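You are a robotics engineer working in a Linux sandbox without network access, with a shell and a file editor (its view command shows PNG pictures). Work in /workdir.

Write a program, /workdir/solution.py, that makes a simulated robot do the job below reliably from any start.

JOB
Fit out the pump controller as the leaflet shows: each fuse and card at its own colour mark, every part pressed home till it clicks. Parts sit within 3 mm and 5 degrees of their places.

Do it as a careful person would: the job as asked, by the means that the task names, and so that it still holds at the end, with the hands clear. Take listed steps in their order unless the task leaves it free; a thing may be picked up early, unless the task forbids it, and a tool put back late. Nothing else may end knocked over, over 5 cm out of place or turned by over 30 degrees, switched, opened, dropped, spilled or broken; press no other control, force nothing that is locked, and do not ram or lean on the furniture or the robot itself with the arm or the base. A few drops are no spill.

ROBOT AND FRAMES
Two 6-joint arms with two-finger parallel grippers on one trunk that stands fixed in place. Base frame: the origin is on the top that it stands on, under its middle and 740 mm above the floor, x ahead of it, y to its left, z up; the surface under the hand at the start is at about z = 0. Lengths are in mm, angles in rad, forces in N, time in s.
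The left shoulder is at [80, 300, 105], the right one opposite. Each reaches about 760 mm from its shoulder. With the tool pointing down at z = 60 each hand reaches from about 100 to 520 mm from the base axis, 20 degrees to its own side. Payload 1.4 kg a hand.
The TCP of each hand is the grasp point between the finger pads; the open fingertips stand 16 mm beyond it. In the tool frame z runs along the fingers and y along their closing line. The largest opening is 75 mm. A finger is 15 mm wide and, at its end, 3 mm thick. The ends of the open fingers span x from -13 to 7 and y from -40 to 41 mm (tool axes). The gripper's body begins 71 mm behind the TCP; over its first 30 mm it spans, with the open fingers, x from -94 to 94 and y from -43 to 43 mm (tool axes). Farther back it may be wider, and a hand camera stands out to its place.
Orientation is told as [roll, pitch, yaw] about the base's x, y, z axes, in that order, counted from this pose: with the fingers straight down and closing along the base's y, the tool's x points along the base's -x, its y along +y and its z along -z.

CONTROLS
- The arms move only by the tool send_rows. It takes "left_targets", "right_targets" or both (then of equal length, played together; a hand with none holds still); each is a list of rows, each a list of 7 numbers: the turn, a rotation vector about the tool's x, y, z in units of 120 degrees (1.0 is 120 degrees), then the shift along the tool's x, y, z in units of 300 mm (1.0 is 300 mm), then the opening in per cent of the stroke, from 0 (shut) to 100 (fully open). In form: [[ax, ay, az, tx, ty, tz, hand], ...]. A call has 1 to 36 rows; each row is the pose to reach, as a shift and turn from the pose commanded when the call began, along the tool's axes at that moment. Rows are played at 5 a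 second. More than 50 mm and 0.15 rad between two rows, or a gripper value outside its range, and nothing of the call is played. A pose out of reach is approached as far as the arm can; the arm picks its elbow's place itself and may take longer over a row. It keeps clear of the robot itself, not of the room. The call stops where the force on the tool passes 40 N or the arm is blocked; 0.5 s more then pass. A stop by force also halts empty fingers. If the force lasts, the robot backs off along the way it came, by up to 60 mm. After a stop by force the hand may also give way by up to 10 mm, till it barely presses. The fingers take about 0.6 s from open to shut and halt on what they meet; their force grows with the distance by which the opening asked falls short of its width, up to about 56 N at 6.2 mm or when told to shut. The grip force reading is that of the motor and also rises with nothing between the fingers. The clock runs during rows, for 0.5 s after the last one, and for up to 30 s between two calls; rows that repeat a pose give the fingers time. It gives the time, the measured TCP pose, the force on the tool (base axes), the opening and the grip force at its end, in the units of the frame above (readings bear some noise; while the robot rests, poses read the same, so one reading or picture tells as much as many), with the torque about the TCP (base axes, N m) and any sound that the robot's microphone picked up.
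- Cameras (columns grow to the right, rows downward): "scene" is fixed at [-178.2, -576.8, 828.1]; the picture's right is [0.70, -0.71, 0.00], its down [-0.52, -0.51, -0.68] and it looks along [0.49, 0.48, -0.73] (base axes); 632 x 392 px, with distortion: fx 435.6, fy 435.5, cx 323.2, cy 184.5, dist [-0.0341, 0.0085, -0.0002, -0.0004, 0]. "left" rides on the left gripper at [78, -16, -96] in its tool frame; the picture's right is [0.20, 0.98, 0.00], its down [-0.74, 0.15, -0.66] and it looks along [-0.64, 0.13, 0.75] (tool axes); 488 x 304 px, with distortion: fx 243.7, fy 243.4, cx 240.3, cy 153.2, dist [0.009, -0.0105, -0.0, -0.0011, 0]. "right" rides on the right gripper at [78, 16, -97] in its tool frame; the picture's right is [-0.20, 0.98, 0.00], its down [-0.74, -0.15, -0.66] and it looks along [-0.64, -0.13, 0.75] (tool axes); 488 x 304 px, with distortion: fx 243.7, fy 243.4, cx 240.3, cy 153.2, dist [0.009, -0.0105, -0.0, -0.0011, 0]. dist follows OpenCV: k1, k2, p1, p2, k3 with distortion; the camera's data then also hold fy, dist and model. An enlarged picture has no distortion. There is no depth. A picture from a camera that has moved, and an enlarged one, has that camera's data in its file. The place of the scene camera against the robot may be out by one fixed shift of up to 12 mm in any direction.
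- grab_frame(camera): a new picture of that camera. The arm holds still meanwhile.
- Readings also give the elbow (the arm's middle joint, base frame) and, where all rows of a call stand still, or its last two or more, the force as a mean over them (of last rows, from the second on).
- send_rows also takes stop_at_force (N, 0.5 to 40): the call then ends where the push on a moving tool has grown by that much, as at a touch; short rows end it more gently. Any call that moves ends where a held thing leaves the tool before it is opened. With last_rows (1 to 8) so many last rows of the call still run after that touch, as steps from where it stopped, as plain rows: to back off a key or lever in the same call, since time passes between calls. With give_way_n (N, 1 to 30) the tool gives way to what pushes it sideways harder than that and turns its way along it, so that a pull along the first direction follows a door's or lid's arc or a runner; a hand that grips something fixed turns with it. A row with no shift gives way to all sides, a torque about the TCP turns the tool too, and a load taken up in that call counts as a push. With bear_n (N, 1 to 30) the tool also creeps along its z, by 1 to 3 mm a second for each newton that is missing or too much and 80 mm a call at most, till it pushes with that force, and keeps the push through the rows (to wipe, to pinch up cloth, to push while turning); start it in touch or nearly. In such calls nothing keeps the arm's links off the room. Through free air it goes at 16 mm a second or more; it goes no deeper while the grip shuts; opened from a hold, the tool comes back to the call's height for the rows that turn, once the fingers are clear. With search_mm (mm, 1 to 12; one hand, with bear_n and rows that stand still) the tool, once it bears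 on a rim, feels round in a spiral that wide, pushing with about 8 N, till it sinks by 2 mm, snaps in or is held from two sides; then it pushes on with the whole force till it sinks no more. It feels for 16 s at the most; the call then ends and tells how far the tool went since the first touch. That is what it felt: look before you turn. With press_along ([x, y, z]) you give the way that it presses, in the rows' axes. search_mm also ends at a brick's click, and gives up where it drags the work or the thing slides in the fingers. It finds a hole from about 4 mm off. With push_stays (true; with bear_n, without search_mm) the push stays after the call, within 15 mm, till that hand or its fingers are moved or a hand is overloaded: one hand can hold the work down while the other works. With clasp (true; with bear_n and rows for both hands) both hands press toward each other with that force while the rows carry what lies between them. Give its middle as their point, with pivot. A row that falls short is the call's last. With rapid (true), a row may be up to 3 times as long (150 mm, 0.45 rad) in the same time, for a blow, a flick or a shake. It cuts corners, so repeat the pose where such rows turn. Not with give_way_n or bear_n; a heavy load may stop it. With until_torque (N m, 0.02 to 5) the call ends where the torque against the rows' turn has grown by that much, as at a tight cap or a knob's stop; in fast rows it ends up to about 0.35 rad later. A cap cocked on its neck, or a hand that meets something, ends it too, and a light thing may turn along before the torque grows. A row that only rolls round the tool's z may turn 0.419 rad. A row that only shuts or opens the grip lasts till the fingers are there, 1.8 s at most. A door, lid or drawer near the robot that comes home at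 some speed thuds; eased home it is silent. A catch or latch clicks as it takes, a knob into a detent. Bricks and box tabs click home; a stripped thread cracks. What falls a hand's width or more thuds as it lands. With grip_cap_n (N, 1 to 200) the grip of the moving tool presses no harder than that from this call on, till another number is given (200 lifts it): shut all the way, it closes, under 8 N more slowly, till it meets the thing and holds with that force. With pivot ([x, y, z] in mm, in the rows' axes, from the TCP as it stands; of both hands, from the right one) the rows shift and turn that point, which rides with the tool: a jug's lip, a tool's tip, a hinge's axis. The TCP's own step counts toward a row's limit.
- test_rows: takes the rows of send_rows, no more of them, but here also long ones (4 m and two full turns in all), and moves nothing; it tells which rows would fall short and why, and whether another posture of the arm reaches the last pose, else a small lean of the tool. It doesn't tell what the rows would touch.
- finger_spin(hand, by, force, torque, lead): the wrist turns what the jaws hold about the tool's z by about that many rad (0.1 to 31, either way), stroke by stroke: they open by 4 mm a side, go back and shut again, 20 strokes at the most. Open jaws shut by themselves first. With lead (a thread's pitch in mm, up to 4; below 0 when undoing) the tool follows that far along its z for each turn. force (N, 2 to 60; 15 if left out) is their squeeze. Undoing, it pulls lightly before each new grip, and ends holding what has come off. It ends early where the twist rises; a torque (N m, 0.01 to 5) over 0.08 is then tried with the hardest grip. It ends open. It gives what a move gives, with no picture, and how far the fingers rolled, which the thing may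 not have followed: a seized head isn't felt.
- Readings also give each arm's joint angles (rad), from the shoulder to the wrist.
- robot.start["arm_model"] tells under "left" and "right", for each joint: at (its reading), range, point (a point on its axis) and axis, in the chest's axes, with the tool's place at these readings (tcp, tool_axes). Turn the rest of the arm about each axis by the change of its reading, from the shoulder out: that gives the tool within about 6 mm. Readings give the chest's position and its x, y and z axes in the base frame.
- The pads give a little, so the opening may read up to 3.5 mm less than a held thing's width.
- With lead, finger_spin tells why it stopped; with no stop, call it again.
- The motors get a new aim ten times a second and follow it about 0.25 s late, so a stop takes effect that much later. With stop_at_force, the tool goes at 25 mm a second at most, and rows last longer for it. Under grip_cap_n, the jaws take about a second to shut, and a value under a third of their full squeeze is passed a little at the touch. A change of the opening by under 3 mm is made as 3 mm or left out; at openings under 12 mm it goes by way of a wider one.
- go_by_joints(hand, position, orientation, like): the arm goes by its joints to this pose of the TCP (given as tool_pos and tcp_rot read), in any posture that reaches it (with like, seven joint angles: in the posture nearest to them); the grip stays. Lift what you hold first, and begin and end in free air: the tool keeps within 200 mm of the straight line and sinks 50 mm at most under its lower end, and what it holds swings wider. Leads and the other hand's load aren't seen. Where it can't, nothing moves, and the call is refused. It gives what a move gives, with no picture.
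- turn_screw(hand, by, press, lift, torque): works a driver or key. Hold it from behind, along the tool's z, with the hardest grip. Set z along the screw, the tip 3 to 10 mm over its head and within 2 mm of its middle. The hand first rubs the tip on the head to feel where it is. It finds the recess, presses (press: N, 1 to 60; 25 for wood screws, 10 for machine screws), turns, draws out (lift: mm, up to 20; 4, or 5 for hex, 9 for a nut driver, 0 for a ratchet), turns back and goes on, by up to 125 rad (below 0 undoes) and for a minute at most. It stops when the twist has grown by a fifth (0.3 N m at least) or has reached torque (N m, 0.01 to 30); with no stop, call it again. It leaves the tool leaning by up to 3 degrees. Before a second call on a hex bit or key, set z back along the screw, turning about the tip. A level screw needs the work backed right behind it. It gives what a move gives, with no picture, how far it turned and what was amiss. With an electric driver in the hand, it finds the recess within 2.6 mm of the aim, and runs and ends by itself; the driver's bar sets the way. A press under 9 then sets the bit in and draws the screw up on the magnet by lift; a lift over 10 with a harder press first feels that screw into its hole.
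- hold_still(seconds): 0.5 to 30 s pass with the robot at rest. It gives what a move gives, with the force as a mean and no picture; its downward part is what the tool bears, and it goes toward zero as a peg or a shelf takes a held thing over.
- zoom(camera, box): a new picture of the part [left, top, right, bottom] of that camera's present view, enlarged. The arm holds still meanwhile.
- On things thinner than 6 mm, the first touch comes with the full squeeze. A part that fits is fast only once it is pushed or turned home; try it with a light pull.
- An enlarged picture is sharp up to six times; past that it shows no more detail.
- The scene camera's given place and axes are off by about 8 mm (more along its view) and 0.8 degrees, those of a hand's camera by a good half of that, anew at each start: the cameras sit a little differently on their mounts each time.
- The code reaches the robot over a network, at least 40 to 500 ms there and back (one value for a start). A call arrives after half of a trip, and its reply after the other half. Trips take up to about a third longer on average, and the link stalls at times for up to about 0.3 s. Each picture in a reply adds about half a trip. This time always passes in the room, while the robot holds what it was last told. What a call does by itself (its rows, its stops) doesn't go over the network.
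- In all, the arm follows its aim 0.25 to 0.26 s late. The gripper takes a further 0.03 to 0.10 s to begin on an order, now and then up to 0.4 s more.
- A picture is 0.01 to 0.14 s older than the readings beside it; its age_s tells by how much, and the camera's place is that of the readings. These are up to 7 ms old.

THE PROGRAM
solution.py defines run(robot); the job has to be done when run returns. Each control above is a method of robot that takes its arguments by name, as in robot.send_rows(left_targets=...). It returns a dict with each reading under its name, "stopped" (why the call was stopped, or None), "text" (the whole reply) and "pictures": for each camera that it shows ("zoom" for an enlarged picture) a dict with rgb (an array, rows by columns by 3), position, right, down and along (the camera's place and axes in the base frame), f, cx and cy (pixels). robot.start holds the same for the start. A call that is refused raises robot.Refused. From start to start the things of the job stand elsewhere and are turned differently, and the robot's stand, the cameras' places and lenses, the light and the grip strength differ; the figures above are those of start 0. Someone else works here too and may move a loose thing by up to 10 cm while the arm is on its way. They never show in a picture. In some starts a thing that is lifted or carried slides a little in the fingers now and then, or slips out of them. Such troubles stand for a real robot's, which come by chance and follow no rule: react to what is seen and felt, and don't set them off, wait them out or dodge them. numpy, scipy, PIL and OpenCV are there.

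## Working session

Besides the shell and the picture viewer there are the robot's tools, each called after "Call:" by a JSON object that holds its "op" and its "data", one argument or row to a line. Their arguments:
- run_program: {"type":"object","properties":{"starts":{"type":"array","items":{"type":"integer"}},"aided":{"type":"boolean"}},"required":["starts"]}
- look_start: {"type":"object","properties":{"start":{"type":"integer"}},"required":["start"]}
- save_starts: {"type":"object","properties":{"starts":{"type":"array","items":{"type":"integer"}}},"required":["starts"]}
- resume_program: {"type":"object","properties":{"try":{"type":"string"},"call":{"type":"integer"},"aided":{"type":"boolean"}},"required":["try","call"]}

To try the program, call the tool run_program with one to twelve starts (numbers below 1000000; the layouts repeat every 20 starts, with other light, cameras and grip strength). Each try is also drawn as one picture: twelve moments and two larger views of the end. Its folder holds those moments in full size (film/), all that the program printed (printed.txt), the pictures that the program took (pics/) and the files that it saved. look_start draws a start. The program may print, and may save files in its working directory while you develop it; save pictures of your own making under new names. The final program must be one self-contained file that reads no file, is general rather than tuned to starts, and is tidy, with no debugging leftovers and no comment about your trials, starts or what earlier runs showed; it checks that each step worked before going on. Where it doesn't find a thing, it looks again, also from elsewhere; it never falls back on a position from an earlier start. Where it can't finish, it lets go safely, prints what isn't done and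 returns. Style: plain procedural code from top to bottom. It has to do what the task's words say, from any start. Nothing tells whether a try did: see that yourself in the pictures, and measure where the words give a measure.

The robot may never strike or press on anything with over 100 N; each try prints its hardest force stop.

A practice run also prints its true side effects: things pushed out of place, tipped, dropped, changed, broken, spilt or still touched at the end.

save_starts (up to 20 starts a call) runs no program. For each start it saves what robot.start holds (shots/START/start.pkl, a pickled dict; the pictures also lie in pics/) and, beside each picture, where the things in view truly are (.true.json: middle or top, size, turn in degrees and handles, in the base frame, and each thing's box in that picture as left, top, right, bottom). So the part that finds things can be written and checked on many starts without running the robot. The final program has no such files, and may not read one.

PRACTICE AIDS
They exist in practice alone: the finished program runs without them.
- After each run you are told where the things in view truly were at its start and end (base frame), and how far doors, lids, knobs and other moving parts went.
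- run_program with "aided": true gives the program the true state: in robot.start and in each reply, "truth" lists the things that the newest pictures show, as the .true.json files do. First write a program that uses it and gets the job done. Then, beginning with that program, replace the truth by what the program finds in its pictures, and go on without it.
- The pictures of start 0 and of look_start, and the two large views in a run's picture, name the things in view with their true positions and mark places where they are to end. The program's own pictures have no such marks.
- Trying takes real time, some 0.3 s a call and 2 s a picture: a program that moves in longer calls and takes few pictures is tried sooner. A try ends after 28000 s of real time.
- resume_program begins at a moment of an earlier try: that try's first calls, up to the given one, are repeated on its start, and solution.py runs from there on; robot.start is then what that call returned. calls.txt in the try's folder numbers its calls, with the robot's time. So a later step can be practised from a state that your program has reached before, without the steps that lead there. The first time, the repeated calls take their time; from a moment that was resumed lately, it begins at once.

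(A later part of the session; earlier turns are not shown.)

```bash
cd /workdir && cat dev/x3.py dev/hooks.py dev/lib.py build.py dev/fake.py
```

```text
def seat_of(name, k=0):
    kind = name.split()[-1]
    if kind == "cooler": return seat_of("processor") @ shift(0, CHIP[1], 10.9)
    if kind == "fuse": k = FUSE_COLOURS.index(name.split()[0])
    if kind == "card": k = CARD_COLOURS.index(name.split()[0])
    return shift([top for each, top, _ in SOCKETS if each == kind][k])


def in_hand_fit(job, arm, loose):
    part = arm["part"]; model = part["model"]; T = part_pose(job, part)
    view = photograph(job, arm, apply(T, model["middle"]), np.linalg.norm(model["size"]) * 1.05 + 6, part, False)
    R = np.kron(np.eye(2), arm["in_hand"][:3, :3])
    prior = R.T @ np.diag(1 / np.array([1.2 * DEG, 3 * loose * DEG, 1.2 * DEG, loose, 0.6, loose]) ** 2) @ R
    shots = shots_of([view], model, T); scale = view["f"] / 130
    fit = fit_edges(shots, model, T, prior, [int(2 + scale * r) for r in (1.5, 1, .6, .4, .25)], model["middle"], spacing=8)
    new = inverse(tool_pose(arm)) @ fit["T"]
    d = R @ departure(arm["in_hand"], new, model["middle"])
    note("in hand", fit["support"], fit["count"], d[:3] / DEG, d[3:], appraise(shots, model, fit["T"])["colour"])
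    arm["in_hand"] = new
    _LOG.setdefault("hand", []).append((part["name"], slim(view), fit["T"]))


def try_part(job, name, P, trials):
    part = [p for p in job["parts"] if p["name"] == name and p["T"] is None][0]; model = part["model"]
    span = np.linalg.norm(model["size"]) * 1.2 + 25
    view = close_look(job, P, span, [])
    fit = identify([view], name, P)[0]; part["T"] = fit["T"]; note("found", name, fit["colour"], fit["support"], fit["T"][2, :3])
    _LOG.setdefault("hand", []).append((name, slim(view), fit["T"]))
    for kind, top, _ in HOLDERS:
        if kind == model["kind"] and np.linalg.norm((P - top)[:2]) < 3: part["T"] = shift(top)
    seat = seat_of(name, 0); g = grasps(name); g = some(g, g["T"][:, 2, 2] < -.95)
    things = [(KIT, np.eye(4))] + other_parts(job, part); best = None
    room = elbow_room(relief(things, P), part["T"] @ g["T"], g["width"], g["width"] + 9)
    room2 = elbow_room(relief(things, seat[:3, 3]), seat @ g["T"], g["width"], g["width"] + 5)
    for arm in job["arms"].values():
        for twin in model["twins"]:
            q = posture(arm, part["T"] @ g["T"]); B = balls(arm, q)
            own = (np.linalg.norm(B[:, 11:, None] - B[:, None, :4], axis=-1) - BALL_RADII[11:, None] - BALL_RADII[:4]).min((1, 2))
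            ok = np.minimum(joint_room(q), joint_room(posture(arm, shift(0, 0, 25) @ seat @ twin @ g["T"])))
            score = np.where((ok > .06) & (room > 1) & (room2 > 1) & (own > 22) & (room_gap(arm, q) > 8), g["firm"] + .05 * (room + room2) - .05 * np.linalg.norm(g["contact"][:, :2], axis=1) - .3 * (g["width"] > 33) - 10 * (1 + g["T"][:, 2, 2]), -9)
            if best is None or score.max() > best[0]: best = score.max(), arm, some(g, score.argmax()), twin
    if best[0] < -5: note("no grasp"); return
    _, arm, g, twin = best; seat = seat @ twin; G = g["T"].astype(float)
    note("grasp", arm["name"], best[0], g["width"], g["firm"], G[:3, 3], G[:3, 1], G[:3, 2])
    park(job, other_arm(job, arm))
    if not travel(job, arm, posture(arm, part["T"] @ G @ shift(0, 0, -35)), g["width"] + 9): return note("no way")
    view = photograph(job, arm, apply(part["T"], model["middle"]), span + 40, part)
    fit = refine([view], model, part["T"], False); note("again", fit["colour"], fit["support"], *gap(fit["T"], part["T"]))
    if part["T"][2, 2] != 1: part["T"] = fit["T"]
    _LOG["hand"].append((name, slim(view), fit["T"]))
    goal = part["T"] @ G
    above = goal @ shift(0, 0, -float(model["hi"][:, 2].max() - G[2, 3] + 19))
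    glide(job, arm, above); steal_up(job, arm, above, goal[:3, 2], .6, 2)
    glide(job, arm, goal, pace=.12); note("at grasp", departure(goal, tool_pose(arm), TIP))
    arm["in_hand"] = inverse(tool_pose(arm)) @ part["T"]
    r = send(job, arm, [np.eye(4)] * 2, 0); note("shut", arm["width"], r[arm["name"] + "_gripper_force"])
    if abs(arm["width"] - g["width"] + 1) > 2:
        send(job, arm, [np.eye(4)] * 2, g["width"] + 9); glide(job, arm, shift(0, 0, 50) @ tool_pose(arm)); return
    arm["in_hand"] = shift(0, -apply(arm["in_hand"], g["contact"])[1], 0) @ arm["in_hand"]; arm["part"] = part
    glide(job, arm, shift(0, 0, 40) @ tool_pose(arm), pace=.2)
    in_hand_fit(job, arm, 1.5)
    length = -model["lo"][:, 2].min()
    travel(job, arm, posture(arm, shift(0, 0, length + 14) @ seat @ inverse(arm["in_hand"])))
    def where(tag, r=None):
        d = departure(seat, part_pose(job, part), -length * EZ)
        note(tag, "rot", d[:3] / DEG, "pos", d[3:], *([r[arm["name"] + "_contact_force"], arm["width"], r.get("heard"), r.get("the %s tool went since the first touch" % arm["name"]), (r["stopped"] or "")[28:90]] if r else []))
    for off, search in trials:
        target = seat @ pose(turn(off[2] * DEG * EZ), (off[0], off[1], length + 4))
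        glide(job, arm, shift(0, 0, 3) @ target @ inverse(arm["in_hand"]))
        photograph(job, arm, seat[:3, 3], 110, part); in_hand_fit(job, arm, 1.0)
        steal_up(job, arm, target @ inverse(arm["in_hand"]), -EZ, .3, 4, apply(arm["in_hand"], -length * EZ)); where("hover")
        down = arm["in_hand"][:3, :3] @ -EZ; t = _LOG["t"]
        r = send(job, arm, [np.eye(4)] * 2, bear_n=25, search_mm=search, press_along=down.tolist()); where("SEARCH %s %s %s %.0fs" % (name, off, search, _LOG["t"] - t), r)
        snapped = r.get("heard")
        if r["stopped"] and not snapped:
            r = send(job, arm, [np.eye(4)] * 10, bear_n=28, press_along=down.tolist()); where("more", r); snapped = r.get("heard")
        if not r["stopped"]:
            r = send(job, arm, [shift(down * d) for d in (2, 4, 6, 8, 10)], stop_at_force=2); where("reset", r)
        if (off, search) != trials[-1]:
            r = send(job, arm, [shift(-down * d) for d in np.arange(1, 9) * (4 if snapped else 2)]); where("pulled", r)
    part["T"] = part_pose(job, part)
    r = send(job, arm, [np.eye(4)] * 3, g["width"] + 6); where("open", r); arm["part"] = None
    glide(job, arm, shift(0, 0, 45) @ tool_pose(arm))
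    view = photograph(job, arm, seat[:3, 3], span + 20, part)
    fit = refine([view], model, seat @ shift(0, 0, .8), False); d = departure(seat, fit["T"], np.zeros(3)); part["T"] = fit["T"]
    note("RESULT", name, fit["support"], d[:3] / DEG, d[3:]); _LOG["hand"].append((name, slim(view), fit["T"])); keep("hand", _LOG["hand"])


def run(robot):
    job = new_job(robot)
    SHELF[0] = -30, 400, 335
    calibrate(job)
    ym = np.mean([300 * SIDES[a["name"]] - base_pose(a, a["state"])[1, 3] for a in job["arms"].values()]); ym = round(ym / 50) * 50
    start = int(os.getcwd().split("start")[-1]); note("ymat", ym); keep("arms", job["arms"])
    arm, room = job["arms"]["right"], []
    q = job["chance"].uniform((-.5, -2.2, .4, -1.2, -1.3, -2), (1.3, -.5, 2.5, 1.7, 1.3, 2), (60000, 6)); T = tool_pose(arm, q); C = T @ mount_pose(arm)
    way = unit(np.array([60, 480, 400]) - C[:, :3, 3]); ok = ((way * C[:, :3, 2]).sum(1) > .93) & (lowest_point(arm, T) > 120)
    q, C = q[ok], C[ok]; ok = (room_gap(arm, q) > 50) & (arms_gap(arm, q, job["arms"]["left"], job["arms"]["left"]["q"]) > 50) & (np.abs(C[:, 2, 0]) < .5); q, C = q[ok], C[ok]
    travel(job, job["arms"]["left"], np.array([-.1, -2.6, 2.4, 1.2, 0, 0]))
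    for want in ((150, 100, 250), (-120, 100, 350), (100, 50, 500)):
        if travel(job, arm, q[np.linalg.norm(C[:, :3, 3] - want, axis=1).argmin()]):
            v = view_of(robot.zoom(camera="right", box=[0, 0, 488, 304])["pictures"]["zoom"]); room.append(dict(rgb=v["rgb"], f=v["f"], c=v["c"], camera=tool_pose(arm) @ mount_pose(arm)))
    keep("room", room); park(job, arm); park(job, job["arms"]["left"])
    if start == 2:
        arm, out = job["arms"]["left"], []
        q = job["chance"].uniform((-1, -2.6, 1.6, .3, -1, -2), (1, -1.2, 2.75, 1.76, 1, 2), (40000, 6)); B = balls(arm, q)
        own = (np.linalg.norm(B[:, 11:, None] - B[:, None, :4], axis=-1) - BALL_RADII[11:, None] - BALL_RADII[:4]).min((1, 2))
        q = q[(own > -15) & (own < 45) & (B[:, -1, 2] > 10) & (B[:, -1, 2] < 150)][:250]
        for each in q:
            step = inverse(forward(arm["q"])) @ forward(each)
            try: out.append((each, robot.test_rows(left_targets=[np.r_[turn_vector(step) / (120 * DEG), step[:3, 3] / 300, 30].tolist()])["text"]))
            except robot.Refused as e: out.append((each, "REFUSED" + str(e)))
        keep("probe", out)
    done = set(); trials = [((0, 0, 0), 2), ((.8, 0, 0), 2), ((0, -1.5, 0), 3), ((0, 0, 2), 2), ((0, 0, 0), 1)]
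    for (n, c), t in sorted(_LOG["truth"].items(), key=lambda k: "cooler" in k[0][0]):
        name = [k for k in MODELS if all(w in n for w in k.split())]
        if name and t["tilt"] < 10 and name[0] not in done and name[0].split()[-1] in {18: "wireless relay processor cooler", 7: "wireless card fuse", 8: "converter relay processor cooler", 5: "card relay converter", 17: "fuse wireless", 2: "", 4: "wireless converter", 11: ""}[start]:
            done.add(name[0])
            try: try_part(job, name[0], np.array(c) - (330, ym, 0), trials[-1:] if name[0] == "processor" and start == 8 else trials)
            except Exception: note(traceback.format_exc())


# ---- development hooks
import pickle, time, sys, os, traceback, resource
np.set_printoptions(precision=2, suppress=True, linewidth=200)
_LOG = dict(calls=0, t=0.0, file=None, pics=0, truth={}, wall=time.time())


def note(*items):
    if _LOG["file"] is None:
        _LOG["file"] = open("notes.txt", "w") if "/runs/" in os.getcwd() or os.environ.get("NOTEFILE") or not os.getcwd().startswith("/workdir/dev") else sys.stdout
    print("%4d %6.1f p%d" % (_LOG["calls"], _LOG["t"], _LOG["pics"]), *["%.2f" % x if isinstance(x, (float, np.floating)) else x for x in items], file=_LOG["file"], flush=True)


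class Logged:
    def __init__(self, robot):
        self.robot, self.start, self.Refused = robot, robot.start, robot.Refused
        self.file = open("log.pk", "wb")
        pickle.dump(robot.start, self.file)

    def __getattr__(self, name):
        def call(**k):
            r = getattr(self.robot, name)(**k)
            _LOG["calls"] += 1
            _LOG["t"] = r.get("time_s", _LOG["t"])
            _LOG["pics"] += name == "zoom"
            for t in r.get("truth", []):
                _LOG["truth"][t["name"], tuple(t["centre"])] = t
            pickle.dump((name, k, r), self.file)
            self.file.flush()
            if r.get("stopped"):
                note("STOPPED", r["stopped"])
            return r
        return call


def keep(name, thing):
    pickle.dump(thing, open(name + ".pk", "wb"))


def slim(view):
    out = {k: v for k, v in view.items() if k in ("rgb", "f", "c", "camera", "up", "fixed")}
    out["gain"] = view["image"].mean((0, 1)) / (view["rgb"].mean((0, 1)) / 255)
    out["robot"] = [({k: m[k] for k in ("lo", "hi", "colour")}, T) for m, T in view["robot"]]
    out["n"] = _LOG["pics"]
    return out


_run = run


def run(robot):
    try:
        _run(Logged(robot))
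    except Exception:
        note(traceback.format_exc())
        print(traceback.format_exc()[-600:])
    note("cpu", time.process_time(), "wall", time.time() - _LOG["wall"], "MB", resource.getrusage(resource.RUSAGE_SELF).ru_maxrss / 1024)
import sys,glob,os
os.environ["OPENBLAS_NUM_THREADS"]="1"
sys.path.insert(0,'/workdir/dev')
from base import sheet
for f in sorted(glob.glob('/workdir/src/*.py')): exec(compile(open(f).read(),f,'exec'))
if 'run' not in dir(): run=None
exec(open('/workdir/dev/hooks.py').read())
def load(f): return pickle.load(open(f,'rb'))
def calls(run):
    f=open(f'/workdir/runs/{run}/log.pk','rb'); out=[]
    try:
        while True: out.append(pickle.load(f))
    except (EOFError,pickle.UnpicklingError): return out
def fat(s,extra=[]):
    v=dict(s); v['image']=cv2.GaussianBlur(s['rgb'].astype(np.float32)/255,(0,0),0.7)*np.float32(s['gain'])
    v['robot']=[(dict(m,corners=m['lo'][:,None]+CORNERS*(m['hi']-m['lo'])[:,None]),T) for m,T in s['robot']]
    v['things']=[(KIT,np.eye(4))]+v['robot']+extra; background(v,v['things']); return v
def draw(view,things,S=1,others=[]):
    im=cv2.resize(view['rgb'],None,fx=S,fy=S,interpolation=cv2.INTER_CUBIC); sc=placed(list(things)+list(others),view['camera'])
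    for i in range(len(things)):
        for u,v in outline(view,sc,i,2)['pixels']: cv2.circle(im,(int((u+.5)*S),int((v+.5)*S)),0,(255,255,0) if i%2==0 else (255,0,255))
    return im
def myname(n):
    for k in MODELS:
        if all(w in n for w in k.split()): return k
def crop(view,model,T,size=240,overlay=True,pad=1.15):
    loc=inverse(view['camera'])@T; c=apply(loc,model['middle']); u=project(view,c); r=np.linalg.norm(model['size'])/2*view['f']/np.linalg.norm(c)*pad
    k=size/(2*r); M=np.array([[k,0,size/2-k*u[0]],[0,k,size/2-k*u[1]]])
    im=cv2.warpAffine(view['rgb'],M,(size,size),flags=cv2.INTER_CUBIC)
    im=np.uint8(255*np.clip(im/255*1.15,0,1)**0.8)
    if overlay:
        for p in outline(view,[(model,loc)],0,max(2,5/k))['pixels']:
            a=M@np.r_[p,1]; cv2.circle(im,(int(a[0]+.5),int(a[1]+.5)),0,(255,255,0))
    return im
import sys,glob,re
main=sys.argv[1] if len(sys.argv)>1 else None
files=sorted(f for f in glob.glob('/workdir/src/*.py') if not(main and main!='final' and f.endswith('z_main.py')))
s='\n\n'.join(open(f).read() for f in files)
if main=='final':
    s=re.sub(r'(?m)^ *(note|snap)\(.*\n','',s)
else:
    s='import os\nos.environ["OPENBLAS_NUM_THREADS"]=os.environ["OMP_NUM_THREADS"]="1"\n'+s
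    if main: s+='\n\n'+open(main).read()
    s+=open('/workdir/dev/hooks.py').read()
open('/workdir/solution.py','w').write(s); compile(s,'solution.py','exec'); print(len(s.splitlines()),'lines')
class Fake:
    Refused=Exception
    def __init__(s,n):
        s.start=load(f'../shots/{n}/start.pkl'); s.T={h:read_pose(s.start,h) for h in SIDES}; s.t=0; s.w={h:75 for h in SIDES}
    def send_rows(s,**k):
        for h in SIDES:
            if h+'_targets' in k:
                R=np.array(k[h+'_targets']); P=[np.eye(4)]+[pose(turn(r[:3]*120*DEG),r[3:6]*300) for r in R]; assert len(R)<=36
                for a,b in zip(P,P[1:]): d,an=gap(a,b); assert d<50 and an*DEG<.15,(d,an)
                s.T[h]=s.T[h]@P[-1]; s.t+=.2*len(R)+.8; s.w[h]=R[-1,6]*.75
        r=dict(stopped=None,time_s=s.t)
        for h in SIDES: r.update({h+'_tool_pos':s.T[h][:3,3],h+'_tcp_rot':Rotation.from_matrix(s.T[h][:3,:3]@DOWN).as_euler('xyz'),h+'_width':s.w[h]})
        return r
```

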